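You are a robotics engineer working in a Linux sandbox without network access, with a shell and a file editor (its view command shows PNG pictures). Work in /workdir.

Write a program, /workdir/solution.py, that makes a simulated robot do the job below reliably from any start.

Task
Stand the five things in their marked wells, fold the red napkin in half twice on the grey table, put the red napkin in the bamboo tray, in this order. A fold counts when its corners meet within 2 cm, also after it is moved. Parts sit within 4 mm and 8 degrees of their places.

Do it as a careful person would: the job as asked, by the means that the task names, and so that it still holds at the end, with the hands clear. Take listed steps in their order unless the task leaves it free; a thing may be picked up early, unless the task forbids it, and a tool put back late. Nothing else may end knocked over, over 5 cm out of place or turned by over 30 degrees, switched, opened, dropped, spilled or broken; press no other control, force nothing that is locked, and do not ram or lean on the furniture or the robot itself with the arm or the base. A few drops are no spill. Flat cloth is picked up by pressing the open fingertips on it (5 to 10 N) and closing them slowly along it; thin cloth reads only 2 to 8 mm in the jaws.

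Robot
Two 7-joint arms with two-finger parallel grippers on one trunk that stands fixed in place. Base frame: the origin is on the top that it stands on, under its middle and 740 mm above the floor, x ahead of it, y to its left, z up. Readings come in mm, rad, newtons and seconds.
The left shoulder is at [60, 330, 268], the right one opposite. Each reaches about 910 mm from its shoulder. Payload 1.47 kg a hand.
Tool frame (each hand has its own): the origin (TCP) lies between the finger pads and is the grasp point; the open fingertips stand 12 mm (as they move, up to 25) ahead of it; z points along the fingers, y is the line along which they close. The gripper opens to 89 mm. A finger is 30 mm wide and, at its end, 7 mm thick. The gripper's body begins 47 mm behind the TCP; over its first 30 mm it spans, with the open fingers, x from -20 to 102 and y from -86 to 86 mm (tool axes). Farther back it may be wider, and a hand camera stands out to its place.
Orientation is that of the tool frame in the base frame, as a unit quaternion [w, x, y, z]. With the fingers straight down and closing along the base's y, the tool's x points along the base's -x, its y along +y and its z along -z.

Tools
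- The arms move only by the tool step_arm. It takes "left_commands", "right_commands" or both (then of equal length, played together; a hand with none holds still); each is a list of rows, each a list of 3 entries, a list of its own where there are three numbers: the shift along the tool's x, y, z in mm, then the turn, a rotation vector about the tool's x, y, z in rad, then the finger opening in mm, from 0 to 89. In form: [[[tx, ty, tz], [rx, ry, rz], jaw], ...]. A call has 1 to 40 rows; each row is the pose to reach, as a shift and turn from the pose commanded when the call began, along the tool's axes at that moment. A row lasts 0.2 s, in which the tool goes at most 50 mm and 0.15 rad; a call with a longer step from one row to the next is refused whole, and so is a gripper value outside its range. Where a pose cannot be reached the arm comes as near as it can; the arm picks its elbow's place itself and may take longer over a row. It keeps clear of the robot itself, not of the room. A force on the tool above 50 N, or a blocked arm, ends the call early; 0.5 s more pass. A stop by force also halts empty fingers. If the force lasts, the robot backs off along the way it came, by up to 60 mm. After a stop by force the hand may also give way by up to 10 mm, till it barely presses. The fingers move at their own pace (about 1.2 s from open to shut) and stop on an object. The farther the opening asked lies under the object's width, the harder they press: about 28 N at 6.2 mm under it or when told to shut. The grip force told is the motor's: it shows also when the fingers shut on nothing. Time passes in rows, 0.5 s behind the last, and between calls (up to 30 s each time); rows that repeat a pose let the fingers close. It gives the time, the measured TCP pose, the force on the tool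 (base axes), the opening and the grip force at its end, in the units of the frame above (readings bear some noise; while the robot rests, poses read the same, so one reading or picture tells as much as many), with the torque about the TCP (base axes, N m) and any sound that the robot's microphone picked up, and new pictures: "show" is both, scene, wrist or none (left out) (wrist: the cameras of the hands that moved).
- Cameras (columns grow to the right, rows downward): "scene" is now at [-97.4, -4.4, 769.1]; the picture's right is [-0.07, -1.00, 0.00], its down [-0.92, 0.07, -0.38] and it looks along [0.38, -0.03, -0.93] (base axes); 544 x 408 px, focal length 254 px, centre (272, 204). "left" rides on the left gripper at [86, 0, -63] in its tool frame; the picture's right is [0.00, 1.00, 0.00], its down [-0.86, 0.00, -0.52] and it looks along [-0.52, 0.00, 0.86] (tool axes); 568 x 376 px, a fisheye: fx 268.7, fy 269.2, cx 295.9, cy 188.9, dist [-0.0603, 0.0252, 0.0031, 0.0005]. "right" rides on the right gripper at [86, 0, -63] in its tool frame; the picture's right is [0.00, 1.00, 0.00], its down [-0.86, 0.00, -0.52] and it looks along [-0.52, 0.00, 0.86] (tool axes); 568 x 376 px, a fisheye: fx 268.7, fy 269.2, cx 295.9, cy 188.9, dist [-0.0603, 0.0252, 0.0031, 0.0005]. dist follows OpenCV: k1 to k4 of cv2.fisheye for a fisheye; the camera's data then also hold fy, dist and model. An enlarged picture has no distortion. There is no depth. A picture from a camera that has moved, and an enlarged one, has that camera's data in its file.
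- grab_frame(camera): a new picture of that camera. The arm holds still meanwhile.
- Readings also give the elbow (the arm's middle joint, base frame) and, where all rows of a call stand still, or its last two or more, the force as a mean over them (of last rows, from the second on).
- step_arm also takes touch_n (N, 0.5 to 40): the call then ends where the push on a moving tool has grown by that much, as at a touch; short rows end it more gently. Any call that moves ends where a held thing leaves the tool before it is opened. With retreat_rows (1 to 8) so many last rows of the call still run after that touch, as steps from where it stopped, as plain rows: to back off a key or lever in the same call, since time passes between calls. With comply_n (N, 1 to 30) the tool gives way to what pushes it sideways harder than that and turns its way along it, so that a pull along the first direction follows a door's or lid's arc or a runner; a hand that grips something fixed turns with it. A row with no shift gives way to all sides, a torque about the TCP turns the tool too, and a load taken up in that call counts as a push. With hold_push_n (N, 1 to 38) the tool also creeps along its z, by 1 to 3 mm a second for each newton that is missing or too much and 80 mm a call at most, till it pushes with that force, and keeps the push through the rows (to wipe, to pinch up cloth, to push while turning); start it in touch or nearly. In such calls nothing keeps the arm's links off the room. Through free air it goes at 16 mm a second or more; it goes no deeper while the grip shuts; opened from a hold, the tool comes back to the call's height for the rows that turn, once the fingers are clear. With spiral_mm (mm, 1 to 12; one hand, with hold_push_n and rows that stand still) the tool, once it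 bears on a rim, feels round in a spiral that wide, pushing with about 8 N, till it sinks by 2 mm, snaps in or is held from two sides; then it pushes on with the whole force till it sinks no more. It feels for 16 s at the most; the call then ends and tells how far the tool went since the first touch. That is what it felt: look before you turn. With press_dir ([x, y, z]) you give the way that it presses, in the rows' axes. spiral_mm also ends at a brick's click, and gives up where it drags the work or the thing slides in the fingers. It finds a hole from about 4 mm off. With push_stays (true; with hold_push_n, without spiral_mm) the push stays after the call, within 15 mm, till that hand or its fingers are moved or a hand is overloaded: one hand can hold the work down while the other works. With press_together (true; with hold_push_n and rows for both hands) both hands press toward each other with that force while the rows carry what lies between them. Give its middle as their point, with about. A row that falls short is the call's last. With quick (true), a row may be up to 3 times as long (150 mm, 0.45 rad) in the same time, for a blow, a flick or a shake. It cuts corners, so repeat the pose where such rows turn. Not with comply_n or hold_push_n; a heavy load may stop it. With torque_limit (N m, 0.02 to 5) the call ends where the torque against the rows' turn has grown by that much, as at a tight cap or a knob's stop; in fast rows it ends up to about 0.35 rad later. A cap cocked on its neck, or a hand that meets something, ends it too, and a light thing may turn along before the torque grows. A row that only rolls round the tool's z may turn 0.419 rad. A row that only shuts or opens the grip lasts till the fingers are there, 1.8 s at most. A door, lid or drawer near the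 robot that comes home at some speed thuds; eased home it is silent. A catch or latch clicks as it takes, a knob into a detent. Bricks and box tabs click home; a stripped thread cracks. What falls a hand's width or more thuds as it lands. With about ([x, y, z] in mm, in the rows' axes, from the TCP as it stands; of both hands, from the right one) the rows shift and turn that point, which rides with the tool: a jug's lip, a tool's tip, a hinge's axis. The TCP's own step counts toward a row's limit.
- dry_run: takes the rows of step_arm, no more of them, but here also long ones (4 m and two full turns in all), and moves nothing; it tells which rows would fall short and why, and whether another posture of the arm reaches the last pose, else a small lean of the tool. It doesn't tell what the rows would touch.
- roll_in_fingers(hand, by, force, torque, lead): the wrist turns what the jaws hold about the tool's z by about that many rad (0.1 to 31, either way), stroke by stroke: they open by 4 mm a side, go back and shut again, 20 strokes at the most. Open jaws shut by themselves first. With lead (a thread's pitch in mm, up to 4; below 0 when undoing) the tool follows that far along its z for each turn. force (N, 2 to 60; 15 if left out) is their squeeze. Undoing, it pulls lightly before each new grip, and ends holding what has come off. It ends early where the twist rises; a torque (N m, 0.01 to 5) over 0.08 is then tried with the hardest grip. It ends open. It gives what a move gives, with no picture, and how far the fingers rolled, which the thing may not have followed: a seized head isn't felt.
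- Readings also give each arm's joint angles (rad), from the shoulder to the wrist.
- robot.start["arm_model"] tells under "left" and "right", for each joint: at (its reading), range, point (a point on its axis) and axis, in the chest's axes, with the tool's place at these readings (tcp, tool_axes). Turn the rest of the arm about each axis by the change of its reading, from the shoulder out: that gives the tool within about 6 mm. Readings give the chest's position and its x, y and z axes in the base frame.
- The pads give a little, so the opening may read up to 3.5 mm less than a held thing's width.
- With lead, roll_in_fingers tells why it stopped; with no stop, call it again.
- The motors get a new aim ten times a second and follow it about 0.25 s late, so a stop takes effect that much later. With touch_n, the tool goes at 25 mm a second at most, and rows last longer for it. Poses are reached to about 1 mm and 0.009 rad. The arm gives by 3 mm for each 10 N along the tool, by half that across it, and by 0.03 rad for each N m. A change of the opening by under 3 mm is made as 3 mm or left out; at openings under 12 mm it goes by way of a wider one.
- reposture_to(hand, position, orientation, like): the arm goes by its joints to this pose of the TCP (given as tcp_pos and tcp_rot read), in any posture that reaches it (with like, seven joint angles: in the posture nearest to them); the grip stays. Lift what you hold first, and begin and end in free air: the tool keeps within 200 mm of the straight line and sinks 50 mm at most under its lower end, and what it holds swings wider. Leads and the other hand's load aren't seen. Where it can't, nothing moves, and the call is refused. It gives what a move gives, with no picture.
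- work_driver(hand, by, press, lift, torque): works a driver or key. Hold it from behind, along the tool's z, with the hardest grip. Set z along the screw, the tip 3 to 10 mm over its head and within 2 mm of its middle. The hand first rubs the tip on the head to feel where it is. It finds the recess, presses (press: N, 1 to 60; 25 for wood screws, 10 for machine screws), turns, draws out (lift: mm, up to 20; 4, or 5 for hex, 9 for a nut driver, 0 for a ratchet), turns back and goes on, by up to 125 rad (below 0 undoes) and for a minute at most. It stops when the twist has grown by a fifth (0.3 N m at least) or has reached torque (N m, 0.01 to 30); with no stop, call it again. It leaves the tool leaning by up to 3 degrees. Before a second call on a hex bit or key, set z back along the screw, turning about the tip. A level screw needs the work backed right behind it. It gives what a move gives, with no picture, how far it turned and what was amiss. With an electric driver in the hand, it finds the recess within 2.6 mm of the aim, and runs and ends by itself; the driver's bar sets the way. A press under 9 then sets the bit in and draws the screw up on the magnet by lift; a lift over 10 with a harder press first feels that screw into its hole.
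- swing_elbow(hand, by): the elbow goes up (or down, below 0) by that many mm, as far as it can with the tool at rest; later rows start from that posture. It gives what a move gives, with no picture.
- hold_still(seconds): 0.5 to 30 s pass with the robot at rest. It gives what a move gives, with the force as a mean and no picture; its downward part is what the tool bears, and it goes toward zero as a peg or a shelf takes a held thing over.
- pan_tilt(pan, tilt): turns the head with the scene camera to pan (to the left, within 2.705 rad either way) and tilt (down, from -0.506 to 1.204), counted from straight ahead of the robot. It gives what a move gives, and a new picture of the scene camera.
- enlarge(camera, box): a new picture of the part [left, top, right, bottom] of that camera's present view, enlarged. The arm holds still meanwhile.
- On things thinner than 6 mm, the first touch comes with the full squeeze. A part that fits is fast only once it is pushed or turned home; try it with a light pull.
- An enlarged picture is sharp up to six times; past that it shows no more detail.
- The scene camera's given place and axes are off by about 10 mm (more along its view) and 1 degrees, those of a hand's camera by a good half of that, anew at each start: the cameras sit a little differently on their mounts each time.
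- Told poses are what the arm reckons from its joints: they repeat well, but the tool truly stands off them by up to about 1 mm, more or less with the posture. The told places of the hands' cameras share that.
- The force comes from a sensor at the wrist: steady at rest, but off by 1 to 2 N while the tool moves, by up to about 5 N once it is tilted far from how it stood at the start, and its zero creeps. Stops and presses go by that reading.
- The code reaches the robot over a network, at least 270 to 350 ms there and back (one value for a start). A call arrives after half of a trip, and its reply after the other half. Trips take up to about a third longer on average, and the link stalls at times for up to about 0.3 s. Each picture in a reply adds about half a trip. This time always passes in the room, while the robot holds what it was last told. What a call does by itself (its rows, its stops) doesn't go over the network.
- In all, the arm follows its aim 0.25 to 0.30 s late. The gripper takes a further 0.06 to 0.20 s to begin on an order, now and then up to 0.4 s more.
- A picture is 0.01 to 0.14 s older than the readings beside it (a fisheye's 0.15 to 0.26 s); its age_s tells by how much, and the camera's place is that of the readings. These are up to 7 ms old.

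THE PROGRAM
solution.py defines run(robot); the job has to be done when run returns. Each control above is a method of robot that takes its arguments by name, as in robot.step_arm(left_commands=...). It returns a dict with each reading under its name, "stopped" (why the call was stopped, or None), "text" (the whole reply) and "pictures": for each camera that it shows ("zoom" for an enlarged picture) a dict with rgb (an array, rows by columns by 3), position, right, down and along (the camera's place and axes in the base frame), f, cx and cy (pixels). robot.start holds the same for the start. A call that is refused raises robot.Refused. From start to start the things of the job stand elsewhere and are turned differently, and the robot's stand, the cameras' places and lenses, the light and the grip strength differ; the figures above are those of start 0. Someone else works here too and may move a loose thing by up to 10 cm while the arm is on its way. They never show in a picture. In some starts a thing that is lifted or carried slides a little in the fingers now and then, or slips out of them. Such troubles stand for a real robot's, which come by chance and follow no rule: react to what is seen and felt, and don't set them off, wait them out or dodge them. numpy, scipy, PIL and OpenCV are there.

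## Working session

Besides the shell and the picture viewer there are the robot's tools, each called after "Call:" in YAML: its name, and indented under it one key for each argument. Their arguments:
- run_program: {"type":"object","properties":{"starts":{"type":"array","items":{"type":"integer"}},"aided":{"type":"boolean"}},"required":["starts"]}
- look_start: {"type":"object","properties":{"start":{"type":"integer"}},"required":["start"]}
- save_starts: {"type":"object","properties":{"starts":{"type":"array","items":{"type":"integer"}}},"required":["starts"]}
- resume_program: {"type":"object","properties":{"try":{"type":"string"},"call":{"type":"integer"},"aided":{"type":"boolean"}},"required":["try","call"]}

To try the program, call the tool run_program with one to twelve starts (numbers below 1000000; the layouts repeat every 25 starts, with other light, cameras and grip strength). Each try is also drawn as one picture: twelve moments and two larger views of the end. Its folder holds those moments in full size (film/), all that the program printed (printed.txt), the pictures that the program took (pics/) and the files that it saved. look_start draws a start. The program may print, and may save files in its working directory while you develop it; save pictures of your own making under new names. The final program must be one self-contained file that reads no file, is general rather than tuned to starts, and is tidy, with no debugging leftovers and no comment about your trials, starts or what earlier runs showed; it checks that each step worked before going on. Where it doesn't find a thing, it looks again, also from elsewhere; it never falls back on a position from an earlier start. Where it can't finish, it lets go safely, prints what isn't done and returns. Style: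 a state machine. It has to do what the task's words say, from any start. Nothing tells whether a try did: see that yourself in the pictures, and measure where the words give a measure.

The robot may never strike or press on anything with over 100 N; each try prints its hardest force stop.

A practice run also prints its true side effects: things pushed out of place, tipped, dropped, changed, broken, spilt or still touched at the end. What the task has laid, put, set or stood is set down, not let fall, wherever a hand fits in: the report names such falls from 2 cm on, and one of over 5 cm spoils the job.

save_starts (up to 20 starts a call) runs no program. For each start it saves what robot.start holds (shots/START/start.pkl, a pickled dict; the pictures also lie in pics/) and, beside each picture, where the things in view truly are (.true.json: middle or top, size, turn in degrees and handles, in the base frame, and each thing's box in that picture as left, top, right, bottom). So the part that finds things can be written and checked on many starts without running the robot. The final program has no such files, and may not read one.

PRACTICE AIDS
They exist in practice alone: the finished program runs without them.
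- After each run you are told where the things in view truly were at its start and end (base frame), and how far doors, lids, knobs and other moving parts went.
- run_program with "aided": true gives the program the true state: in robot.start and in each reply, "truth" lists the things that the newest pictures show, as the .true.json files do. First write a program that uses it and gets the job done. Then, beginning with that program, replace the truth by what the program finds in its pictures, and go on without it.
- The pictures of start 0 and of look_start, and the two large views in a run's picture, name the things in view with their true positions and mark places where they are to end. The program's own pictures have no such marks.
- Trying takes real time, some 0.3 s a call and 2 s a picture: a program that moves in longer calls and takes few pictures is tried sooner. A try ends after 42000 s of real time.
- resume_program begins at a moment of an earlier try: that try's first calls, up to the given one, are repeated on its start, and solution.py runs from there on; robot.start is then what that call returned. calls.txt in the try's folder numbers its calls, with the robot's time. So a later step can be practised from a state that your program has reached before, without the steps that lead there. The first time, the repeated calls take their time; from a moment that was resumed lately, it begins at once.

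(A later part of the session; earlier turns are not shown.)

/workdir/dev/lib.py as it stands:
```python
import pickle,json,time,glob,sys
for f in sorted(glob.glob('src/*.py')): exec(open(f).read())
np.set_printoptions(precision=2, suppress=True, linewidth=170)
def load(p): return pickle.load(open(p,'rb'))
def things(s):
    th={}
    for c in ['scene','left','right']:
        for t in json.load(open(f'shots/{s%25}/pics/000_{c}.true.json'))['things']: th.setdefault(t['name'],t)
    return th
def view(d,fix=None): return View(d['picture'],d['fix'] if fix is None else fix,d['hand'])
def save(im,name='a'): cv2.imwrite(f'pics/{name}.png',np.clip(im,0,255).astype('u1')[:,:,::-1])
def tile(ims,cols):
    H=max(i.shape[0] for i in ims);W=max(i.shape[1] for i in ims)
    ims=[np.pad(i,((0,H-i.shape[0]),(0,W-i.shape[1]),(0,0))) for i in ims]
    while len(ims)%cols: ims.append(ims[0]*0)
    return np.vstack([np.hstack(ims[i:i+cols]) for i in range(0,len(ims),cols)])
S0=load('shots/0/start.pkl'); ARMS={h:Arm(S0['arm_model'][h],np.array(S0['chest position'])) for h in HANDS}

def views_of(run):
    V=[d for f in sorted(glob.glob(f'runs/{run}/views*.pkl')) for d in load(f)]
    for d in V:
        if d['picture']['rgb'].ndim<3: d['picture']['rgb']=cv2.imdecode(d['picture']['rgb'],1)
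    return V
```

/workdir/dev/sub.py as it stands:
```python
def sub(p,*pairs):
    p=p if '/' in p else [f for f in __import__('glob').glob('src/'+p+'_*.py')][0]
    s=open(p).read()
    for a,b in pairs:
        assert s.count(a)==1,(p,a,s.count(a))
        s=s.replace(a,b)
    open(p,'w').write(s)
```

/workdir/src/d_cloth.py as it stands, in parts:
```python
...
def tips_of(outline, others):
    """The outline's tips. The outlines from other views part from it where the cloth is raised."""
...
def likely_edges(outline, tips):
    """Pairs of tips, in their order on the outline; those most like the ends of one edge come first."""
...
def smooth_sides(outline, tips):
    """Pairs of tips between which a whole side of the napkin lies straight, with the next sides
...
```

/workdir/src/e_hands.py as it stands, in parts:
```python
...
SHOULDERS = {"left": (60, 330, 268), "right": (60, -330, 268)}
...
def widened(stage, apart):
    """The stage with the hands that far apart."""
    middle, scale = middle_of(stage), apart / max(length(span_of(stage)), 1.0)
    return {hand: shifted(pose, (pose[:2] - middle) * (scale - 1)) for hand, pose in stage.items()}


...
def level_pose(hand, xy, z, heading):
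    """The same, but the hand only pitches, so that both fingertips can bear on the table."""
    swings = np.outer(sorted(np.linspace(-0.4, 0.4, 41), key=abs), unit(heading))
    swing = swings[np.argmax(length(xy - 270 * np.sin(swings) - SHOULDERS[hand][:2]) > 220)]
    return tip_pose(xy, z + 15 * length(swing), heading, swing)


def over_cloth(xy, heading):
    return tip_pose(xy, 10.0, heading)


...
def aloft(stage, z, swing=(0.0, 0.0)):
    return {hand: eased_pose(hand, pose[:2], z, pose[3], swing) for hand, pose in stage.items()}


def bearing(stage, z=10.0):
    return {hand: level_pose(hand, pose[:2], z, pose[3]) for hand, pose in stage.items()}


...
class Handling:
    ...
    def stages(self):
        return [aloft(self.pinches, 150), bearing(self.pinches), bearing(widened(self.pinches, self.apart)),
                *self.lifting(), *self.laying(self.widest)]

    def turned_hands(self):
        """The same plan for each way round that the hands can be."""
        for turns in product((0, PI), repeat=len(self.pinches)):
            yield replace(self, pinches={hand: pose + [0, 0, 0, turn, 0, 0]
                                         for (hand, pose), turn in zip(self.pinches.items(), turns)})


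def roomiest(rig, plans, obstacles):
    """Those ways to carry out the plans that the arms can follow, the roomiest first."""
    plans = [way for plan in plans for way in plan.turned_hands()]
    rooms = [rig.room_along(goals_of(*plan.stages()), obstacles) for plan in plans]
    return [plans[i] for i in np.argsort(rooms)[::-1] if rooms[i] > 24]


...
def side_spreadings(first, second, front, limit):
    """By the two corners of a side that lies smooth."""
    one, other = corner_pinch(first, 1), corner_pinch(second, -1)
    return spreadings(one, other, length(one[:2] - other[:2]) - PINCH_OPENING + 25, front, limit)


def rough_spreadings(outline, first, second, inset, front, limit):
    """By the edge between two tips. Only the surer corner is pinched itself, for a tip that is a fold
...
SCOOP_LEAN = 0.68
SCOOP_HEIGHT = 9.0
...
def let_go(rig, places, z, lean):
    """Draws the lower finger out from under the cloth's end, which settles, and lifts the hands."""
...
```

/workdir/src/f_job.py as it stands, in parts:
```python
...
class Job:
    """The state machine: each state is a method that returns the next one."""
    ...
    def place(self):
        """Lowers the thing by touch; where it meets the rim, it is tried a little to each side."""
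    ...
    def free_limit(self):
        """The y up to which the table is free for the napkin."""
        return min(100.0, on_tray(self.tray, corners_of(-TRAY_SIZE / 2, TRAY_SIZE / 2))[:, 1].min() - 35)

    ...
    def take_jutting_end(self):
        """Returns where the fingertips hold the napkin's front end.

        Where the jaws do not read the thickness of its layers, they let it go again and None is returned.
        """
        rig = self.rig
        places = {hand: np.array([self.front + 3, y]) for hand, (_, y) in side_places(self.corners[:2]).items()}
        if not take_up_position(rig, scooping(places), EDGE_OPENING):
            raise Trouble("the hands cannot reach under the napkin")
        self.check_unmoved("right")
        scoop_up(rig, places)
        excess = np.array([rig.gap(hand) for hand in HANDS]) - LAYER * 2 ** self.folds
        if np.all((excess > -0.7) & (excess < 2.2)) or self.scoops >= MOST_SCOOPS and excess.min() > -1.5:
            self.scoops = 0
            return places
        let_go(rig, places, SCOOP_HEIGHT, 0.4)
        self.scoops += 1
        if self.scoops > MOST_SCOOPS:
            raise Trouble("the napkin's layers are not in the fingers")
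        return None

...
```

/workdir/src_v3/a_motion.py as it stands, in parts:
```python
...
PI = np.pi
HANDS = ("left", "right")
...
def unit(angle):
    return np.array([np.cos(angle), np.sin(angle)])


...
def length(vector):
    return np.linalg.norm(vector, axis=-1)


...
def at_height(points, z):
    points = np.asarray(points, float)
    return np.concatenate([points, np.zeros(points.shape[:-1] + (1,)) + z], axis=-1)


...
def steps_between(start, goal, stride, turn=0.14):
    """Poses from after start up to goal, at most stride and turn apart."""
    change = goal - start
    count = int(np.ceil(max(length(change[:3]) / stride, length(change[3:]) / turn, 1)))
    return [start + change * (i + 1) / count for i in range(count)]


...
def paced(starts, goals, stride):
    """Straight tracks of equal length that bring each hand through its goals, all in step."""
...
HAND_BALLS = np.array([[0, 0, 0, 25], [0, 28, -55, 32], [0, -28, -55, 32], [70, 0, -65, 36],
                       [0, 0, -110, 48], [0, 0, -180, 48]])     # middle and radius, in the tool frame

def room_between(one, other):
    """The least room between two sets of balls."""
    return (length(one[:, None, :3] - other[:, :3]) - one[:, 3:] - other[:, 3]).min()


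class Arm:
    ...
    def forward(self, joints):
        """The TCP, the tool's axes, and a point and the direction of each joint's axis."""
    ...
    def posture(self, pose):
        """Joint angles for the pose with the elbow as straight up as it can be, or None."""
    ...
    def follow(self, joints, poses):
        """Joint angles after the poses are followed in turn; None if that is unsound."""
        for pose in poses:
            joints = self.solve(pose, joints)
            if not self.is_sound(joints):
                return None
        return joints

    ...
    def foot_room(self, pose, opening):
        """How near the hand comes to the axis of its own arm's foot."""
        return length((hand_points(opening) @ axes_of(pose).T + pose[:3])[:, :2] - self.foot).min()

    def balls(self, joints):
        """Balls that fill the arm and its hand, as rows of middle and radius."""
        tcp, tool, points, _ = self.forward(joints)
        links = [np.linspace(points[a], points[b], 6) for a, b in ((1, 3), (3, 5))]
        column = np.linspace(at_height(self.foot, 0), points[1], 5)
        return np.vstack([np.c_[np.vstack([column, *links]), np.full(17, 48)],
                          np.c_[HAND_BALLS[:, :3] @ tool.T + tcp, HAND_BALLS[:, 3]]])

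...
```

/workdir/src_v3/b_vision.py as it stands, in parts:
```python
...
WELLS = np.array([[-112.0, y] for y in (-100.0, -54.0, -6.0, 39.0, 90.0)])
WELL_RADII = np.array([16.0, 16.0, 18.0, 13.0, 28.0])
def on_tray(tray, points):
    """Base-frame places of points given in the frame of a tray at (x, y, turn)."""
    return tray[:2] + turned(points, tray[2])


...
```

```bash
cd /workdir && cat > dev/t34.py <<'EOF'
exec(open('dev/lib.py').read())
names=['col']*5+['up%d'%i for i in range(6)]+['fo%d'%i for i in range(6)]+['tip','kn1','kn2','cam','b1','b2']
def pair(J):
    a,b=[ARMS[h].balls(J[h]) for h in HANDS]
    d=length(a[:,None,:3]-b[:,:3])-a[:,3:]-b[:,3]
    i,j=np.unravel_index(d.argmin(),d.shape); return f'{d.min():.0f}:{names[i]}/{names[j]}'
def rooms(st):
    J={h:ARMS[h].posture(st[0][h]) for h in HANDS}; out=[]
    for a,b in zip(st,st[1:]):
        for stage in zip(*paced(a,{h:[b[h]] for h in HANDS},70).values()):
            for h,p in zip(HANDS,stage): J[h]=None if J[h] is None else ARMS[h].follow(J[h],[p])
            if any(j is None for j in J.values()): return out+['N']
        out.append(pair(J))
    return out
pin={'left':over_cloth(np.array([247.,-272]),0.8),'right':over_cloth(np.array([409.,-300]),-1.6)}
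print(rooms([aloft(pin,150),bearing(pin),bearing(widened(pin,138))]))
for d in load('pics/surv058.pkl'):
    if d['k'] or d['run'][-2:] not in ('t0','19','23','12'): continue
    a,o,b=d['outlines']; tips=tips_of(o,(a,b)); pr=likely_edges(o,tips)[0]; print(d['run'],[t.place.round() for t in pr])
    for inset in (95,):
        for p in rough_spreadings(o,*pr,inset,500.6,100):
            for w in p.turned_hands():
                r=rooms(w.stages())
                if 'N' not in r: print(inset,round(w.course.way,1),[float(round(x[3]%(2*PI),1)) for x in w.pinches.values()],round(w.apart),round(w.widest),' '.join(r))
EOF
python3 dev/t34.py; grep -n -A3 "^27[0-7] " runs/058_start15/calls.log | cut -c1-330
```

```text
['18:b2/fo5', '-1:b2/fo5']
058_start0 [array([ 433., -141.]), array([289.,  73.])]
95 -1.6 [3.0, 4.7] 138 221 -18:cam/cam -35:cam/cam -39:cam/cam -39:cam/cam -33:cam/cam -14:cam/cam 16:kn1/kn2 7:kn1/kn2 52:b2/fo4 60:b2/fo4 72:b2/fo4 62:b2/fo4 61:fo5/fo4
95 1.6 [4.7, 6.2] 138 221 44:cam/b1 30:cam/b1 27:cam/b1 27:cam/b1 29:kn2/kn2 23:kn2/kn2 21:kn2/kn2 32:kn2/kn2 48:b2/fo3 37:b2/fo3 21:b2/fo3 91:b2/fo5 92:b2/fo5
95 1.6 [1.5, 6.2] 138 221 53:kn1/kn2 36:kn1/kn2 32:kn1/kn2 32:kn1/kn2 29:kn1/kn2 23:kn1/kn2 21:kn1/kn2 32:kn1/kn2 48:b2/fo3 37:b2/fo3 21:b2/fo3 91:b2/fo5 92:b2/fo5
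058_start19 [array([ 395., -125.]), array([230.,  47.])]
95 -1.6 [3.0, 4.5] 138 201 -28:cam/cam -30:cam/cam -33:cam/cam -33:cam/cam -28:cam/cam -9:cam/cam 16:kn1/kn2 7:kn1/kn2 44:b2/fo5 54:b2/fo4 58:b2/fo4 49:b2/fo5 47:fo5/fo4
95 1.6 [4.5, 6.1] 138 201 23:cam/kn2 22:cam/kn2 19:cam/kn2 19:cam/kn2 22:cam/kn2 22:kn2/kn2 22:kn2/kn2 32:kn2/kn2 53:b2/fo3 43:b2/fo3 24:b2/fo4 71:b2/fo5 72:b2/fo5
95 1.6 [1.4, 6.1] 138 201 36:kn1/kn2 34:kn1/kn2 30:kn1/kn2 30:kn1/kn2 28:kn1/kn2 22:kn1/kn2 22:kn1/kn2 32:kn1/kn2 53:b2/fo3 43:b2/fo3 24:b2/fo4 71:b2/fo5 72:b2/fo5
058_start23 [array([484., -55.]), array([244.,  78.])]
95 1.6 [4.9, 0.4] 138 227 57:kn2/kn2 31:kn2/kn2 27:kn2/kn2 27:kn2/kn2 25:kn2/kn2 21:kn2/kn2 12:b2/fo4 32:kn2/kn2 47:b2/fo3 37:b2/fo3 21:b2/fo3 97:b2/fo5 98:b2/fo5
95 1.6 [1.8, 0.4] 138 227 57:kn1/kn2 31:kn1/kn2 27:kn1/kn2 27:kn1/kn2 25:kn1/kn2 21:kn1/kn2 12:b2/fo4 32:kn1/kn2 47:b2/fo3 37:b2/fo3 21:b2/fo3 97:b2/fo5 98:b2/fo5
293:270 step_arm {'left_commands': 1} real 3383 t=526.1 |l [245.6, -269.6, 173.7] F[0.0, 0.1, -0.3] gap 43.9 gf 0.1 None
294:271 dry_run {'left_commands': 18, 'right_commands': 18} real 3388
295:272 hold_still {'seconds': 0.5} real 3393 t=527.7  None
296:273 grab_frame {'camera': 'right'} real 3397
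297:274 step_arm {'left_commands': 5, 'right_commands': 5} real 3424 t=531.0 |l [246.7, -272.4, 33.7] F[0.3, 0.2, -0.1] gap 43.9 gf 0.2 |r [408.4, -300.0, 33.2] F[0.1, -0.1, 0.4] gap 43.6 gf 0.0 None
298:275 step_arm {'left_commands': 21, 'right_commands': 21, 'hold_push_n': 6.0} real 3543 t=536.1 |l [247.8, -278.7, 27.5] F[4.6, -0.1, 2.8] gap 4.3 gf 5.6 |r [401.5, -300.8, 27.2] F[-3.7, 1.0, 6.4] gap 8.6 gf 19.5 None
299-      > the left wrist leant on something, up to 30 N
300-      > hardest press of base, trunk or arm so far: 31 N
301:276 step_arm {'left_commands': 1, 'right_commands': 1} real 3575 t=537.1 |l [245.6, -278.8, 38.7] F[4.7, -1.4, -0.7] gap 4.0 gf 3.3 |r [398.3, -300.9, 37.6] F[-4.9, 1.3, 0.4] gap 3.6 gf 4.1 None
302-      > the right wrist leant on something, up to 35 N
303-      > hardest press of base, trunk or arm so far: 35 N
304:277 step_arm {'left_commands': 17, 'right_commands': 17} real 3663 t=540.8 |l [247.0, -284.3, 41.0] F[1.8, -0.3, -0.2] gap 2.5 gf 28.0 |r [397.7, -295.7, 37.9] F[-2.6, -0.2, 0.3] gap 2.9 gf 3.0 stopped in row 1 (left hand): the arm was blocked (hand on the other arm); the commanded pose is now the measured one
305-      > the left upper arm leant on something, up to 311 N
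306-      > hardest press of base, trunk or arm so far: 293 N
307-      > stops so far: 1
```

```bash
cd /workdir && python3 - <<'EOF'
exec(open('dev/lib.py').read())
a=ARMS['right']; j=a.posture(over_cloth(np.array([409.,-300]),-1.6)); t,T,p,ax=a.forward(j); print(t); print(np.c_[p,ax]); print(a.low,a.high)
a=ARMS['left']; j=a.posture(over_cloth(np.array([247.,-272]),0.8)); t,T,p,ax=a.forward(j); print(t); print(np.c_[p,ax])
EOF
grep -l "leant" runs/05[678]*/calls.log; grep -h -B3 "leant" runs/05[67]*/calls.log | cut -c1-300
```

```text
[ 409.  -300.    33.5]
[[  59.9  -329.9   268.2     0.      0.      1.  ]
 [  59.9  -329.9   268.2    -0.09    1.      0.  ]
 [  68.89 -329.13  561.12    0.03    0.      1.  ]
 [ 121.2  -324.63  559.51   -0.09    1.      0.  ]
 [ 333.27 -306.52  280.29    0.41    0.04   -0.91]
 [ 333.27 -306.52  280.29   -0.09    1.      0.  ]
 [ 409.03 -300.03  183.3     0.     -0.     -1.  ]]
[-3.05 -2.02 -3.05 -0.05 -3.05 -1.66 -3.05] [3.05 2.06 3.05 3.16 3.05 3.11 3.05]
[ 246.95 -271.82   33.57]
[[  59.9   330.1   268.2     0.      0.     -1.  ]
 [  59.9   330.1   268.2     0.95    0.3     0.  ]
 [ 120.64  134.71  477.93   -0.21    0.67   -0.72]
 [ 131.79   98.83  441.36    0.95    0.3     0.  ]
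 [ 224.44 -199.27  280.35   -0.23    0.73    0.64]
 [ 224.44 -199.27  280.35    0.95    0.3    -0.  ]
 [ 246.97 -271.79  183.37   -0.      0.      1.  ]]
runs/056_start29/calls.log
runs/056_start31/calls.log
runs/057_start1/calls.log
runs/058_start15/calls.log
37 step_arm {'right_commands': 5} real 249 t=65.6 |r [189.6, -406.4, 57.6] F[0.4, 3.3, -1.0] gap 48.0 gf 0.0 None
38 step_arm {'right_commands': 1} real 259 t=67.8 |r [189.5, -406.4, 57.8] F[0.5, 3.2, -0.9] gap 29.6 gf 27.4 None
39 step_arm {'right_commands': 9} real 273 t=70.2 |r [189.6, -405.2, 89.7] F[0.3, 3.4, -2.1] gap 29.6 gf 27.4 stopped in row 3 (right hand): the arm was blocked (forearm on something outside); the commanded pose is now the measured one
      > the right forearm leant on something, up to 35 N
--
      > stops so far: 1
      > stopped in row 3 (right hand): the arm was blocked (forearm on something outside); the commanded pose is now the measured one
40 step_arm {'right_commands': 1} real 281 t=71.7 |r [189.3, -405.9, 90.7] F[0.3, 3.4, -1.2] gap 44.1 gf 0.1 None
      > the right forearm leant on something, up to 11 N
      > hardest press of base, trunk or arm so far: 32 N
      > stops so far: 1
41 step_arm {'left_commands': 4, 'right_commands': 4} real 291 t=74.3 |l [363.1, 639.9, 263.2] F[0.1, -0.1, 0.0] gap 88.9 gf 0.0 |r [186.4, -403.4, 94.2] F[0.5, 3.0, -1.4] gap 44.1 gf 0.0 stopped in row 2 (right hand): the arm was blocked (forearm on something outside); the commanded pose is now the
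      > the right forearm leant on something, up to 109 N
--
45 step_arm {'right_commands': 9} real 313 t=82.0 |r [236.6, -400.1, 89.5] F[-0.3, -0.1, -0.5] gap 30.0 gf 28.0 None
46 step_arm {'right_commands': 1} real 321 t=83.9 |r [237.0, -400.2, 89.8] F[-0.5, 0.1, 0.1] gap 88.8 gf 0.0 None
47 step_arm {'left_commands': 4, 'right_commands': 4} real 327 t=86.1 |l [363.1, 640.1, 264.0] F[0.3, 0.1, 0.1] gap 88.8 gf 0.1 |r [235.9, -400.1, 116.6] F[-0.2, 0.2, -0.1] gap 88.8 gf 0.0 stopped in row 3 (right hand): the arm was blocked (forearm on something outside); the commanded pose is now th
      > the right forearm leant on something, up to 52 N
--
213 step_arm {'left_commands': 1, 'right_commands': 1} real 2062 t=470.4 |l [171.2, 97.5, 349.7] F[0.8, 0.3, 0.7] gap 2.2 gf 11.9 |r [388.0, 99.3, 351.0] F[-1.1, 0.1, 0.6] gap 1.9 gf 27.0 None
214 step_arm {'left_commands': 16, 'right_commands': 16} real 2122 t=474.5 |l [166.5, -245.2, 38.3] F[2.3, -0.4, -0.1] gap 2.2 gf 11.8 |r [388.0, -245.9, 37.4] F[-1.8, 0.1, 0.9] gap 1.9 gf 26.9 None
215 step_arm {'left_commands': 24, 'right_commands': 24, 'hold_push_n': 4} real 2193 t=480.2 |l [140.0, -245.0, 23.2] F[0.2, 0.1, 3.2] gap 56.2 gf 1.2 |r [417.9, -245.4, 23.3] F[-1.8, -0.3, 4.2] gap 56.2 gf 1.2 None
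      > the right upper arm leant on something, up to 5 N
216 step_arm {'left_commands': 5, 'right_commands': 5} real 2216 t=482.8 |l [136.9, -244.0, 82.4] F[0.1, -0.1, 0.0] gap 55.9 gf 0.0 |r [417.0, -246.2, 100.2] F[-0.2, 0.1, 0.9] gap 55.9 gf 0.0 None
      > left hand out of reach, approached as far as the arm can: row 3 (row 3: the arm would meet the other arm; short by 16.0 mm and 0.0 rad)
      > the right upper arm leant on something, up to 6 N
```

```bash
cd /workdir && python3 - <<'EOF'
exec(open('dev/sub.py').read())
sub('a',("""[0, 0, -110, 48], [0, 0, -180, 48]])     # middle and radius, in the tool frame""","""[0, 0, -110, 48], [0, 0, -180, 48], [0, 0, -240, 48]])   # middle and radius, in the tool frame"""))
sub('e',("if rooms[i] > 24]","if rooms[i] > 12]"))
sub('f',("let_go(rig, places, SCOOP_HEIGHT, 0.4)","let_go(rig, places, SCOOP_HEIGHT, SCOOP_LEAN)"))
EOF
sed -i "s/'b1','b2'\]/'b1','b2','b3']/" dev/t34.py; python3 dev/t34.py; time python3 dev/t22.py pics/surv058.pkl "d['k']<2"
```

```text
['-11:b3/fo4', '-28:b3/fo5']
058_start0 [array([ 433., -141.]), array([289.,  73.])]
95 -1.6 [3.0, 4.7] 138 221 -39:fo4/b3 -44:fo4/b3 -54:fo4/b3 -67:fo4/b3 -54:fo4/b3 -14:cam/cam 16:kn1/kn2 7:kn1/kn2 35:b3/fo4 44:b3/fo4 58:b3/fo4 24:b3/fo4 25:b3/fo4
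95 1.6 [4.7, 6.2] 138 221 44:cam/b1 30:cam/b1 27:cam/b1 27:cam/b1 29:kn2/kn2 23:kn2/kn2 15:b3/fo5 32:kn2/kn2 48:b2/fo3 34:b3/fo3 -4:b3/fo3 68:b3/fo4 71:b3/fo4
95 1.6 [1.5, 6.2] 138 221 53:kn1/kn2 36:kn1/kn2 32:kn1/kn2 32:kn1/kn2 29:kn1/kn2 23:kn1/kn2 15:b3/fo5 32:kn1/kn2 48:b2/fo3 34:b3/fo3 -4:b3/fo3 68:b3/fo4 71:b3/fo4
058_start19 [array([ 395., -125.]), array([230.,  47.])]
95 -1.6 [3.0, 4.5] 138 201 -41:fo4/b3 -41:fo4/b3 -51:fo4/b3 -63:fo4/b3 -71:fo4/b3 -9:cam/cam 16:kn1/kn2 7:kn1/kn2 28:b3/fo5 40:b3/fo4 42:b3/fo4 8:b3/fo4 8:b3/fo4
95 1.6 [4.5, 6.1] 138 201 23:cam/kn2 22:cam/kn2 19:cam/kn2 19:cam/kn2 22:cam/kn2 22:kn2/kn2 22:kn2/kn2 32:kn2/kn2 53:b2/fo3 40:b3/fo3 3:b3/fo3 49:b3/fo4 52:b3/fo4
95 1.6 [1.4, 6.1] 138 201 36:kn1/kn2 34:kn1/kn2 30:kn1/kn2 30:kn1/kn2 28:kn1/kn2 22:kn1/kn2 22:kn1/kn2 32:kn1/kn2 53:b2/fo3 40:b3/fo3 3:b3/fo3 49:b3/fo4 52:b3/fo4
058_start23 [array([484., -55.]), array([244.,  78.])]
95 1.6 [4.9, 0.4] 138 227 48:b3/fo5 27:b3/fo5 24:b3/fo5 24:b3/fo5 19:b3/fo5 6:b3/fo5 -3:b3/fo4 32:kn2/kn2 47:b2/fo3 32:b3/fo3 -5:b3/fo3 74:b3/fo4 77:b3/fo4
95 1.6 [1.8, 0.4] 138 227 48:b3/fo5 27:b3/fo5 24:b3/fo5 24:b3/fo5 19:b3/fo5 6:b3/fo5 -3:b3/fo4 32:kn1/kn2 47:b2/fo3 32:b3/fo3 -5:b3/fo3 74:b3/fo4 77:b3/fo4
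t0 0 yR way -1.6 [np.float64(0.5), np.float64(4.6)] [] apart 145 247 0.8s
t0 1 one way 1.6 [np.float64(1.2)] [] apart 0 0 1.6s
10 0 yR way 1.6 [np.float64(4.4), np.float64(6.0)] [] apart 138 249 0.3s
10 1 yR way 1.6 [np.float64(3.5), np.float64(6.0)] [] apart 147 229 0.2s
13 0 yR way 1.6 [np.float64(4.5), np.float64(5.8)] [] apart 138 249 0.3s
13 1 yR way -1.6 [np.float64(0.7), np.float64(0.9)] [] apart 155 239 0.6s
14 0 one way 1.6 [np.float64(0.2)] [] apart 0 0 1.2s
14 1 one way 1.6 [np.float64(5.4)] [] apart 0 0 2.0s
15 0 yR way 1.6 [np.float64(4.3), np.float64(5.9)] [] apart 138 233 0.2s
15 1 yR way -1.6 [np.float64(6.0), np.float64(6.1)] [] apart 182 249 0.4s
16 0 one way 1.6 [np.float64(0.1)] [] apart 0 0 1.6s
16 1 one way 1.6 [np.float64(1.8)] [] apart 0 0 1.3s
17 0 one way 1.6 [np.float64(3.1)] [] apart 0 0 1.4s
17 1 yR way 1.6 [np.float64(2.6), np.float64(5.2)] [] apart 203 252 0.6s
19 0 yR way -1.6 [np.float64(3.3), np.float64(1.8)] [] apart 147 252 2.2s
19 1 yR way -1.6 [np.float64(6.0), np.float64(0.1)] [] apart 188 252 0.4s
20 0 yR way -1.6 [np.float64(0.7), np.float64(4.8)] [] apart 150 252 0.5s
20 1 yR way -1.6 [np.float64(0.0), np.float64(4.1)] [] apart 172 252 2.2s
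23 0 yR way 1.6 [np.float64(0.6), np.float64(5.1)] [] apart 138 251 1.0s
23 1 edgeF way 3.1 [np.float64(3.1), np.float64(0.0)] [5, 15] apart 217 242 0.2s
t9 0 one way 1.6 [np.float64(3.4)] [] apart 0 0 1.0s
t9 1 yR way -1.6 [np.float64(0.7), np.float64(0.5)] [] apart 166 243 0.8s
real	0m21.566s
user	0m21.536s
sys	0m0.124s
```

```bash
cd /workdir && python3 - <<'EOF'
exec(open('dev/sub.py').read())
sub('a',("[0, 0, -240, 48]","[0, 0, -240, 32]"))
sub('e',("if rooms[i] > 12]","if rooms[i] > 9]"))
EOF
cat >> dev/t34.py <<'EOF'
pin={'left':over_cloth(np.array([166.,-245]),PI/2),'right':over_cloth(np.array([388.,-245]),PI/2)}
for a,b in product((0,PI),repeat=2):
    p={'left':pin['left']+[0,0,0,a,0,0],'right':pin['right']+[0,0,0,b,0,0]}
    print(rooms([aloft(p,150),bearing(p),bearing(widened(p,278))]))
EOF
python3 dev/t34.py | tail -4; time python3 dev/t22.py pics/surv058.pkl "d['k']<2" | cut -c1-100 | sed 's/np.float64//g';  python3 dev/t22.py pics/surv057.pkl "d['k']<3" | sed 's/np.float64//g'
```

```text
['37:kn2/col', '20:b1/col']
['37:kn2/col', '20:b1/col']
['28:cam/col', '2:cam/col']
['28:cam/col', '2:cam/col']
t0 0 yR way 1.6 [(4.7), (6.2)] [] apart 138 221 0.2s
t0 1 yR way 1.6 [(1.9), (4.3)] [] apart 138 195 1.4s
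10 0 yR way 1.6 [(4.4), (6.1)] [] apart 138 229 0.2s
10 1 yR way 1.6 [(3.5), (6.0)] [] apart 147 229 0.2s
13 0 yR way 1.6 [(4.5), (5.8)] [] apart 138 249 0.3s
13 1 yR way -1.6 [(0.7), (0.9)] [] apart 155 239 0.7s
14 0 yR way 1.6 [(1.4), (0.2)] [] apart 138 191 0.2s
14 1 yR way 1.6 [(3.7), (6.2)] [] apart 140 219 0.2s
15 0 yR way 1.6 [(4.3), (5.9)] [] apart 138 233 0.2s
15 1 yR way -1.6 [(6.0), (6.1)] [] apart 144 209 0.2s
16 0 yR way 1.6 [(0.8), (0.1)] [] apart 138 197 0.2s
16 1 yR way -1.6 [(6.0), (5.9)] [] apart 169 229 1.2s
17 0 yR way 1.6 [(4.7), (0.1)] [] apart 138 217 0.2s
17 1 yR way 1.6 [(2.6), (5.2)] [] apart 203 252 0.6s
19 0 yR way 1.6 [(1.4), (6.1)] [] apart 138 201 0.2s
19 1 yR way -1.6 [(6.0), (0.1)] [] apart 169 239 0.2s
20 0 yR way -1.6 [(0.7), (4.8)] [] apart 150 252 0.7s
20 1 yR way 1.6 [(3.1), (5.7)] [] apart 138 217 0.2s
23 0 yR way 1.6 [(1.8), (0.4)] [] apart 138 227 0.2s
23 1 edgeF way 3.1 [(6.2), (0.0)] [5, 15] apart 217 242 0.2s
t9 0 yR way 1.6 [(1.8), (0.6)] [] apart 138 203 0.2s
t9 1 yR way 1.6 [(0.7), (0.1)] [] apart 138 203 0.2s
t1 0 yR way 1.6 [(1.6), (0.4)] [] apart 138 201 0.2s
t1 1 yR way 1.6 [(3.7), (4.0)] [12] apart 191 251 1.1s
t1 2 yR way 1.6 [(6.2), (3.8)] [15] apart 153 205 0.7s
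11 0 yR way 1.6 [(1.6), (0.2)] [] apart 138 205 0.2s
11 1 yR way -1.6 [(3.1), (0.0)] [6] apart 184 243 0.4s
11 2 yR way -1.6 [(0.6), (4.6)] [] apart 138 217 0.3s
13 0 yR way 1.6 [(4.5), (5.7)] [] apart 138 249 0.3s
13 1 yR way -1.6 [(0.0), (0.1)] [16] apart 165 229 0.3s
13 2 yR way 1.6 [(6.1), (6.1)] [] apart 138 191 0.7s
t2 0 yR way 1.6 [(5.1), (0.4)] [] apart 138 215 0.2s
t2 1 edgeF way 3.1 [(6.1), (0.0)] [14] apart 209 234 0.2s
t2 2 yR way -1.6 [(6.1), (0.4)] [] apart 175 247 0.4s
t3 0 yR way 1.6 [(2.0), (0.6)] [] apart 138 205 0.2s
t3 1 edgeF way 3.1 [(0.2), (0.0)] [12] apart 212 237 0.2s
t3 2 edgeF way 3.1 [(0.0), (0.1)] [15] apart 217 242 0.2s
t4 0 yR way 1.6 [(4.6), (5.9)] [] apart 138 223 0.2s
t4 1 one way 1.6 [(3.4)] [] apart 0 0 1.6s
t4 2 one way 1.6 [(3.5)] [] apart 0 0 1.3s
t5 0 yR way 1.6 [(1.3), (5.6)] [] apart 138 227 0.2s
t5 1 yR way 1.6 [(0.1), (0.1)] [8] apart 138 199 0.7s
t5 2 yR way -1.6 [(3.6), (1.5)] [] apart 157 252 0.5s
t6 0 yR way 1.6 [(4.6), (0.0)] [] apart 138 223 0.2s
t6 1 yR way 1.6 [(3.3), (4.0)] [8] apart 189 247 1.3s
t6 2 edgeF way 3.1 [(4.9), (5.0)] [22] apart 212 237 0.2s
t7 0 yR way 1.6 [(4.4), (5.9)] [] apart 138 243 0.2s
t7 1 yR way -1.6 [(0.1), (0.1)] [11] apart 186 247 0.7s
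t7 2 yR way 1.6 [(4.7), (4.6)] [19] apart 191 243 1.8s
t8 0 yR way 1.6 [(1.4), (6.2)] [] apart 138 209 0.2s
t8 1 yR way 1.6 [(3.5), (4.1)] [15] apart 182 243 1.2s
t8 2 yR way -1.6 [(1.4), (1.5)] [] apart 157 221 0.5s
real	0m8.454s
user	0m8.446s
sys	0m0.149s
```

View /workdir/pics/a.png

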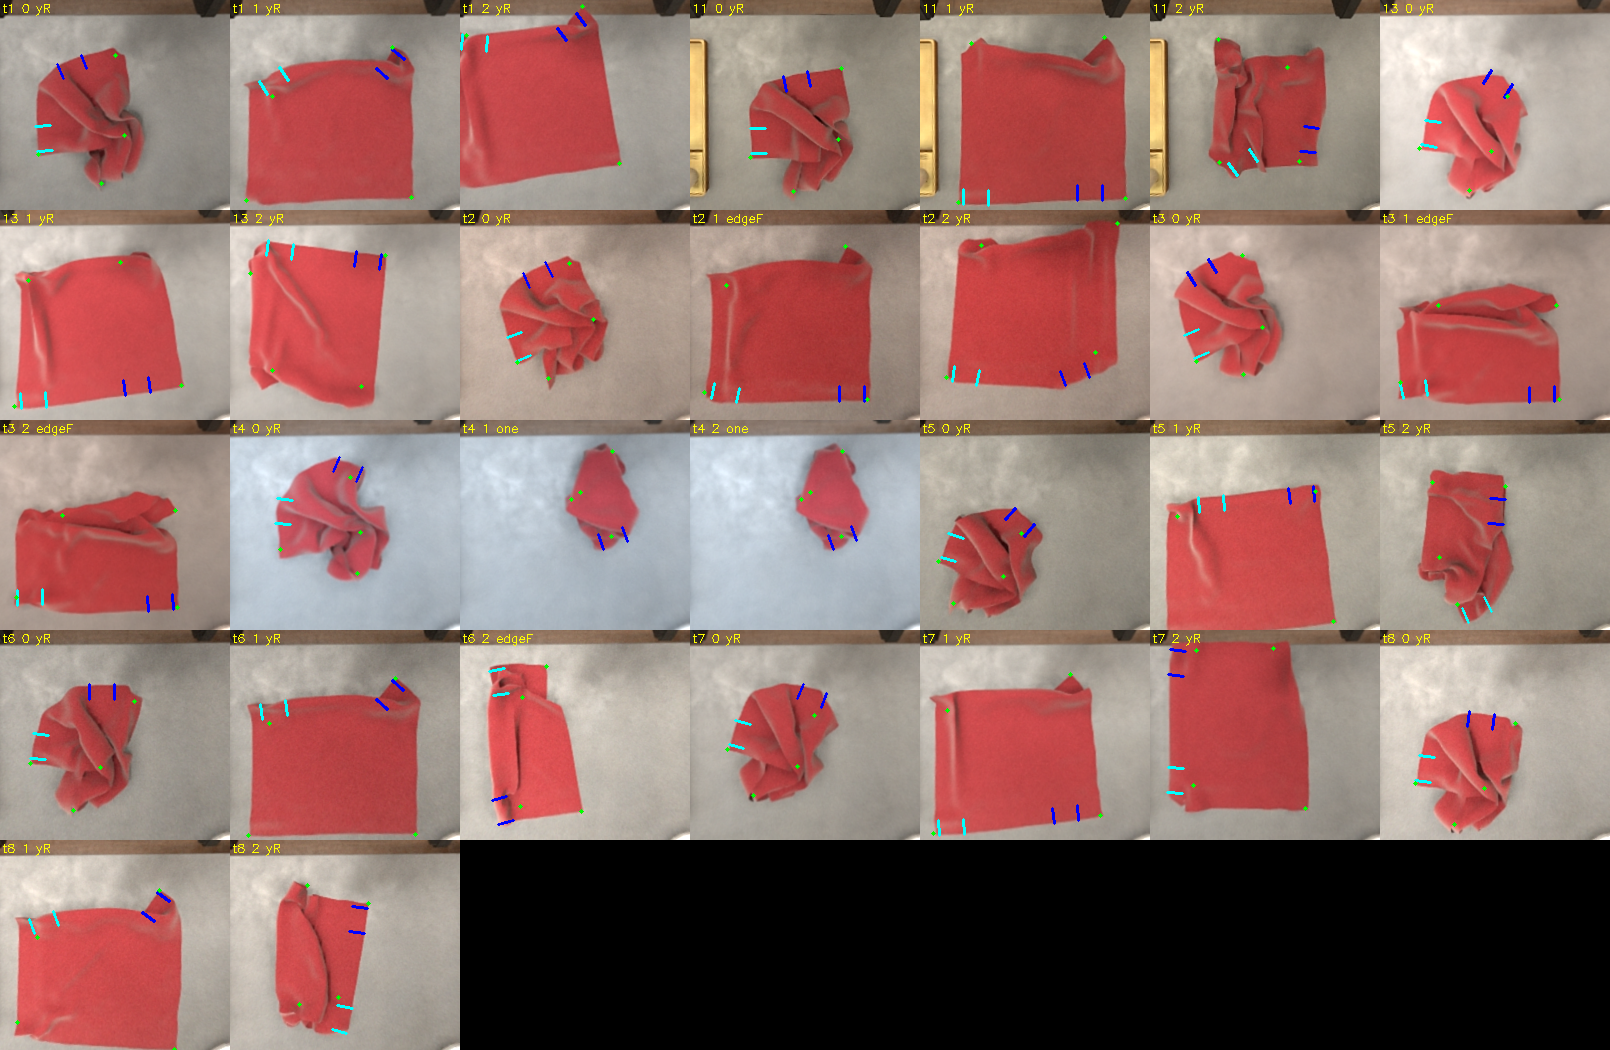

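```bash
cd /workdir && cat > dev/t35.py <<'EOF'
exec(open('dev/lib.py').read())
exec(open('dev/t34.py').read().split("pin=")[0])
class Fake:
    start=S0; Refused=RuntimeError
def rooms(st,obs):
    J={h:ARMS[h].posture(st[0][h]) for h in HANDS}; out=[]
    for a,b in zip(st,st[1:]):
        for stage in zip(*paced(a,{h:[b[h]] for h in HANDS},70).values()):
            for h,p in zip(HANDS,stage): J[h]=None if J[h] is None else ARMS[h].follow(J[h],[p])
            if any(j is None for j in J.values()): return out+['N:'+''.join(h[0] for h in J if J[h] is None)]
        o=room_between(np.vstack([ARMS[h].balls(J[h]) for h in HANDS]),obs)
        out.append(pair(J).split(':')[0]+('' if o>0 else f'(o{o:.0f})'))
    return out
for d in load(sys.argv[1]):
    if not eval(sys.argv[2]): continue
    s=int(d['run'].split('start')[1]); job=Job(Fake()); job.front=500.6; job.tray=np.array([300.5,things(s)['bamboo tray']['centre'][1],0.])
    seated = np.c_[at_height(on_tray(job.tray, WELLS), 52), WELL_RADII + 10]
    a,o,b=d['outlines']; tips=tips_of(o,(a,b))
    for stray,*pr in smooth_sides(o,tips):
        print(d['run'],d['k'],round(stray),[t.place.round() for t in pr],'limit',job.free_limit())
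        for w in side_spreadings(*pr,500.6,job.free_limit())[0].turned_hands():
            print('    ',[float(round(x[3]%(2*PI),1)) for x in w.pinches.values()],' '.join(rooms(w.stages(),seated)))
EOF
python3 dev/t35.py pics/surv057.pkl "d['k']==1"
```

```text
057_start1 1 12 [array([130.,  99.]), array([ 131., -237.])] limit 100.0
     [6.0, 0.0] N:r
     [6.0, 3.2] N:r
     [2.9, 0.0] N:r
     [2.9, 3.2] N:r
057_start11 1 6 [array([120.,  51.]), array([ 130., -283.])] limit 56.0
     [6.3, 0.0] N:r
     [6.3, 3.2] N:r
     [3.1, 0.0] N:r
     [3.1, 3.2] N:r
057_start13 1 16 [array([131.,  95.]), array([ 175., -237.])] limit 100.0
     [0.0, 0.2] N:r
     [0.0, 3.3] N:r
     [3.2, 0.2] N:r
     [3.2, 3.3] N:rTraceback (most recent call last):
  File "/workdir/dev/t35.py", line 16, in <module>
    s=int(d['run'].split('start')[1]); job=Job(Fake()); job.front=500.6; job.tray=np.array([300.5,things(s)['bamboo tray']['centre'][1],0.])
                                                                                                  ~~~~~~~~~^^^^^^^^^^^^^^^
KeyError: 'bamboo tray'
```

```bash
cd /workdir && cat > dev/t36.py <<'EOF'
exec(open('dev/lib.py').read())
a=ARMS['right']
for x,y in ((130,-237),(130,-283),(150,-237),(175,-237),(150,-283),(175,-283)):
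  for h in (0,PI):
    pin={'right':over_cloth(np.array([x+14.,y+34]),h)}
    up,lo=aloft(pin,150)['right'],bearing(pin)['right']
    j=a.posture(up); k=a.posture(lo)
    f=None if j is None else a.follow(j,steps_between(up,lo,70))
    print(x,y,round(h,1),up,lo,j if j is None else j.round(1),k if k is None else k.round(1),f if f is None else f.round(1), round(a.foot_room(lo,44)))
EOF
python3 dev/t36.py
```

```text
130 -237 0 [ 150.53 -192.09  169.76    0.     -0.32   -0.48] [ 152.72 -203.     37.52    0.     -0.38    0.  ] [ 1.  -0.5  0.   2.7 -0.   1.5  0.9] [ 0.7 -0.4  0.   3.1  0.3  0.8  0.4] [ 0.9 -0.5 -0.3  3.1  0.1  0.8  0.6] 110
130 -237 3.1 [ 150.53 -192.09  169.76    3.14    0.32    0.48] [ 152.72 -203.     37.52    3.14    0.38    0.  ] [ 1.  -0.5  0.   2.7 -0.   1.5 -2.2] [ 0.7 -0.4  0.   3.1  0.3  0.8 -2.7] [ 0.9 -0.5 -0.3  3.1  0.1  0.8 -2.6] 106
130 -283 0 [ 154.23 -237.72  167.9     0.     -0.52   -0.5 ] [ 144.  -249.    33.5    0.     0.     0. ] [ 0.8 -0.5  0.   2.7 -0.   1.6  0.7] None None 49
130 -283 3.1 [ 154.23 -237.72  167.9     3.14    0.52    0.5 ] [ 144.   -249.     33.5     3.14    0.      0.  ] [ 0.8 -0.5  0.   2.7 -0.   1.6 -2.5] None None 49
150 -237 0 [ 171.12 -193.61  170.33    0.     -0.34   -0.41] [ 170.94 -203.     36.95    0.     -0.3     0.  ] [ 0.9 -0.5  0.   2.7 -0.   1.5  0.8] [ 0.7 -0.5  0.   3.1  0.3  0.8  0.5] None 119
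150 -237 3.1 [ 171.12 -193.61  170.33    3.14    0.34    0.41] [ 170.94 -203.     36.95    3.14    0.3     0.  ] [ 0.9 -0.5  0.   2.7 -0.   1.5 -2.3] [ 0.7 -0.5  0.   3.1  0.3  0.8 -2.7] None 108
175 -237 0 [ 196.23 -195.49  171.06    0.     -0.33   -0.33] [ 193.67 -203.     36.03    0.     -0.2     0.  ] [ 0.8 -0.5  0.   2.7 -0.   1.4  0.7] [ 0.8 -0.5 -0.1  3.1  0.1  0.7  0.6] [ 0.8 -0.5 -0.2  3.1  0.   0.7  0.6] 130
175 -237 3.1 [ 196.23 -195.49  171.06    3.14    0.33    0.33] [ 193.67 -203.     36.03    3.14    0.2     0.  ] [ 0.8 -0.5  0.   2.7 -0.   1.4 -2.4] [ 0.7 -0.5 -0.1  3.1  0.1  0.7 -2.6] [ 0.8 -0.5 -0.2  3.1  0.1  0.7 -2.6] 113
150 -283 0 [ 174.75 -239.72  168.72    0.     -0.52   -0.41] [ 173.15 -249.     37.64    0.     -0.4     0.  ] [ 0.7 -0.5  0.   2.7 -0.   1.6  0.6] [ 0.4 -0.4  0.   3.1  0.2  0.9  0.3] [ 0.6 -0.5 -0.2  3.1  0.1  0.9  0.3] 104
150 -283 3.1 [ 174.75 -239.72  168.72    3.14    0.52    0.41] [ 173.15 -249.     37.64    3.14    0.4     0.  ] [ 0.7 -0.5  0.   2.7 -0.   1.6 -2.6] [ 0.4 -0.4  0.   3.1  0.2  0.9 -2.9] [ 0.6 -0.5 -0.2  3.1  0.1  0.9 -2.8] 69
175 -283 0 [ 199.54 -241.88  169.76    0.     -0.49   -0.31] [ 195.94 -249.     36.95    0.     -0.3     0.  ] [ 0.6 -0.5  0.   2.7 -0.   1.5  0.5] [ 0.4 -0.5  0.   3.1  0.2  0.8  0.3] [ 0.5 -0.5 -0.2  3.1  0.1  0.8  0.3] 122
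175 -283 3.1 [ 199.54 -241.88  169.76    3.14    0.49    0.31] [ 195.94 -249.     36.95    3.14    0.3     0.  ] [ 0.6 -0.5  0.   2.7 -0.   1.5 -2.6] [ 0.4 -0.5  0.   3.1  0.2  0.8 -2.9] [ 0.5 -0.5 -0.2  3.1  0.1  0.8 -2.8] 79
```

```bash
cd /workdir && python3 - <<'EOF'
exec(open('dev/sub.py').read())
sub('e',("""    swings = np.outer(sorted(np.linspace(-0.4, 0.4, 41), key=abs), unit(heading))
    swing = swings[np.argmax(length(xy - 270 * np.sin(swings) - SHOULDERS[hand][:2]) > 220)]
""","""    swings = np.outer(sorted(np.linspace(-0.52, 0.52, 53), key=abs), unit(heading))
    swing = swings[np.minimum(length(xy - 270 * np.sin(swings) - SHOULDERS[hand][:2]), 232).argmax()]
"""))
EOF
sed -i "s/things(s)\['bamboo tray'\]\['centre'\]\[1\],0/things(s)['bamboo tray']['centre'][1] if 'bamboo tray' in things(s) else 270,0/" dev/t35.py; python3 dev/t35.py pics/surv057.pkl "d['k']==1"
```

```text
057_start1 1 12 [array([130.,  99.]), array([ 131., -237.])] limit 100.0
     [6.0, 0.0] 150 106 63 33 60 89 97 104 132 126 126 126 118 115
     [6.0, 3.2] 150 106 63 33 60 89 97 104 132 126 126 126 118 115
     [2.9, 0.0] 151 106 63 33 60 89 97 104 132 126 126 126 118 115
     [2.9, 3.2] 151 106 63 33 60 89 97 104 132 126 126 126 118 115
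057_start11 1 6 [array([120.,  51.]), array([ 130., -283.])] limit 56.0
     [6.3, 0.0] 149 105 58 41 68 88 97 109 136 126 126 126 116 113
     [6.3, 3.2] 149 105 58 41 68 88 97 109 136 126 126 126 116 113
     [3.1, 0.0] 149 105 58 41 68 88 97 109 136 126 126 126 116 113
     [3.1, 3.2] 149 105 58 41 68 88 97 109 136 126 126 126 116 113
057_start13 1 16 [array([131.,  95.]), array([ 175., -237.])] limit 100.0
     [0.0, 0.2] 146 102 84 68 82 93 98 104 132 127 127 127 119 116
     [0.0, 3.3] 146 102 84 68 82 93 98 104 132 127 127 127 119 116
     [3.2, 0.2] 146 102 84 68 82 93 98 104 132 127 127 127 119 116
     [3.2, 3.3] 146 102 84 68 82 93 98 104 132 127 127 127 119 116
057_start2 1 14 [array([153.,  93.]), array([ 147., -230.])] limit 100.0
     [6.1, 0.0] 136 91 61 38 54 78 85 92 120 114 114 114 107 104
     [6.1, 3.2] 136 91 61 38 54 78 85 92 120 114 114 114 107 104
     [3.0, 0.0] 136 91 61 38 54 78 85 92 120 114 114 114 107 104
     [3.0, 3.2] 136 91 61 38 54 78 85 92 120 114 114 114 107 104
057_start3 1 12 [array([150.,  91.]), array([ 146., -231.])] limit 100.0
     [0.2, 0.0] 135 91 61 37 54 80 88 95 123 117 117 117 110 107
     [0.2, 3.2] 135 91 61 37 54 80 88 95 123 117 117 117 110 107
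     [3.3, 0.0] 135 91 61 37 54 80 88 95 123 117 117 117 110 107
     [3.3, 3.2] 135 91 61 37 54 80 88 95 123 117 117 117 110 107
057_start5 1 8 [array([90., 93.]), array([ 124., -242.])] limit 100.0
     [6.2, 0.2] 148 104 60 29 56 89 98 105 133 127 127 127 119 116
     [6.2, 3.3] 148 104 60 29 56 89 98 105 133 127 127 127 119 116
     [3.1, 0.2] 148 104 60 29 56 89 98 105 133 127 127 127 119 116
     [3.1, 3.3] 148 104 60 29 56 89 98 105 133 127 127 127 119 116
057_start6 1 8 [array([116.,  91.]), array([ 121., -244.])] limit 100.0
     [6.3, 0.0] 150 106 57 26 55 88 99 105 133 127 128 128 120 117
     [6.3, 3.2] 150 106 57 26 55 88 99 105 133 127 128 128 120 117
     [3.1, 0.0] 150 106 57 26 55 88 99 105 133 127 128 128 120 117
     [3.1, 3.2] 150 106 57 26 55 88 99 105 133 127 128 128 120 117
057_start7 1 11 [array([117.,  98.]), array([ 156., -235.])] limit 100.0
     [0.1, 0.2] 146 102 78 51 73 92 98 105 132 127 127 127 119 116
     [0.1, 3.3] 146 102 78 51 73 92 98 105 132 127 127 127 119 116
     [3.2, 0.2] 146 102 78 51 73 92 98 105 132 127 127 127 119 116
     [3.2, 3.3] 146 102 78 51 73 92 98 105 132 127 127 127 119 116
057_start8 1 15 [array([142.,  99.]), array([ 109., -223.])] limit 100.0
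     [6.1, 6.3] 134 90 45 1 32 74 85 93 120 114 114 114 107 104
     [6.1, 3.1] 134 90 45 1 32 74 85 93 120 114 114 114 107 104
     [2.9, 6.3] 134 90 45 1 32 74 85 93 120 114 114 114 107 104
     [2.9, 3.1] 134 90 45 1 32 74 85 93 120 114 114 114 107 104
```

```bash
cd /workdir && ls runs/058_start23 runs/058_start23/film | head -40
```

```text
runs/058_start23:
calls.log
calls.txt
film
film.png
log.txt
pics
printed.txt
solution.py
views.pkl

runs/058_start23/film:
00_0s.png
01_28s.png
02_64s.png
03_89s.png
04_136s.png
05_174s.png
06_246s.png
07_308s.png
08_410s.png
09_498s.png
10_607s.png
11_641s.png
```

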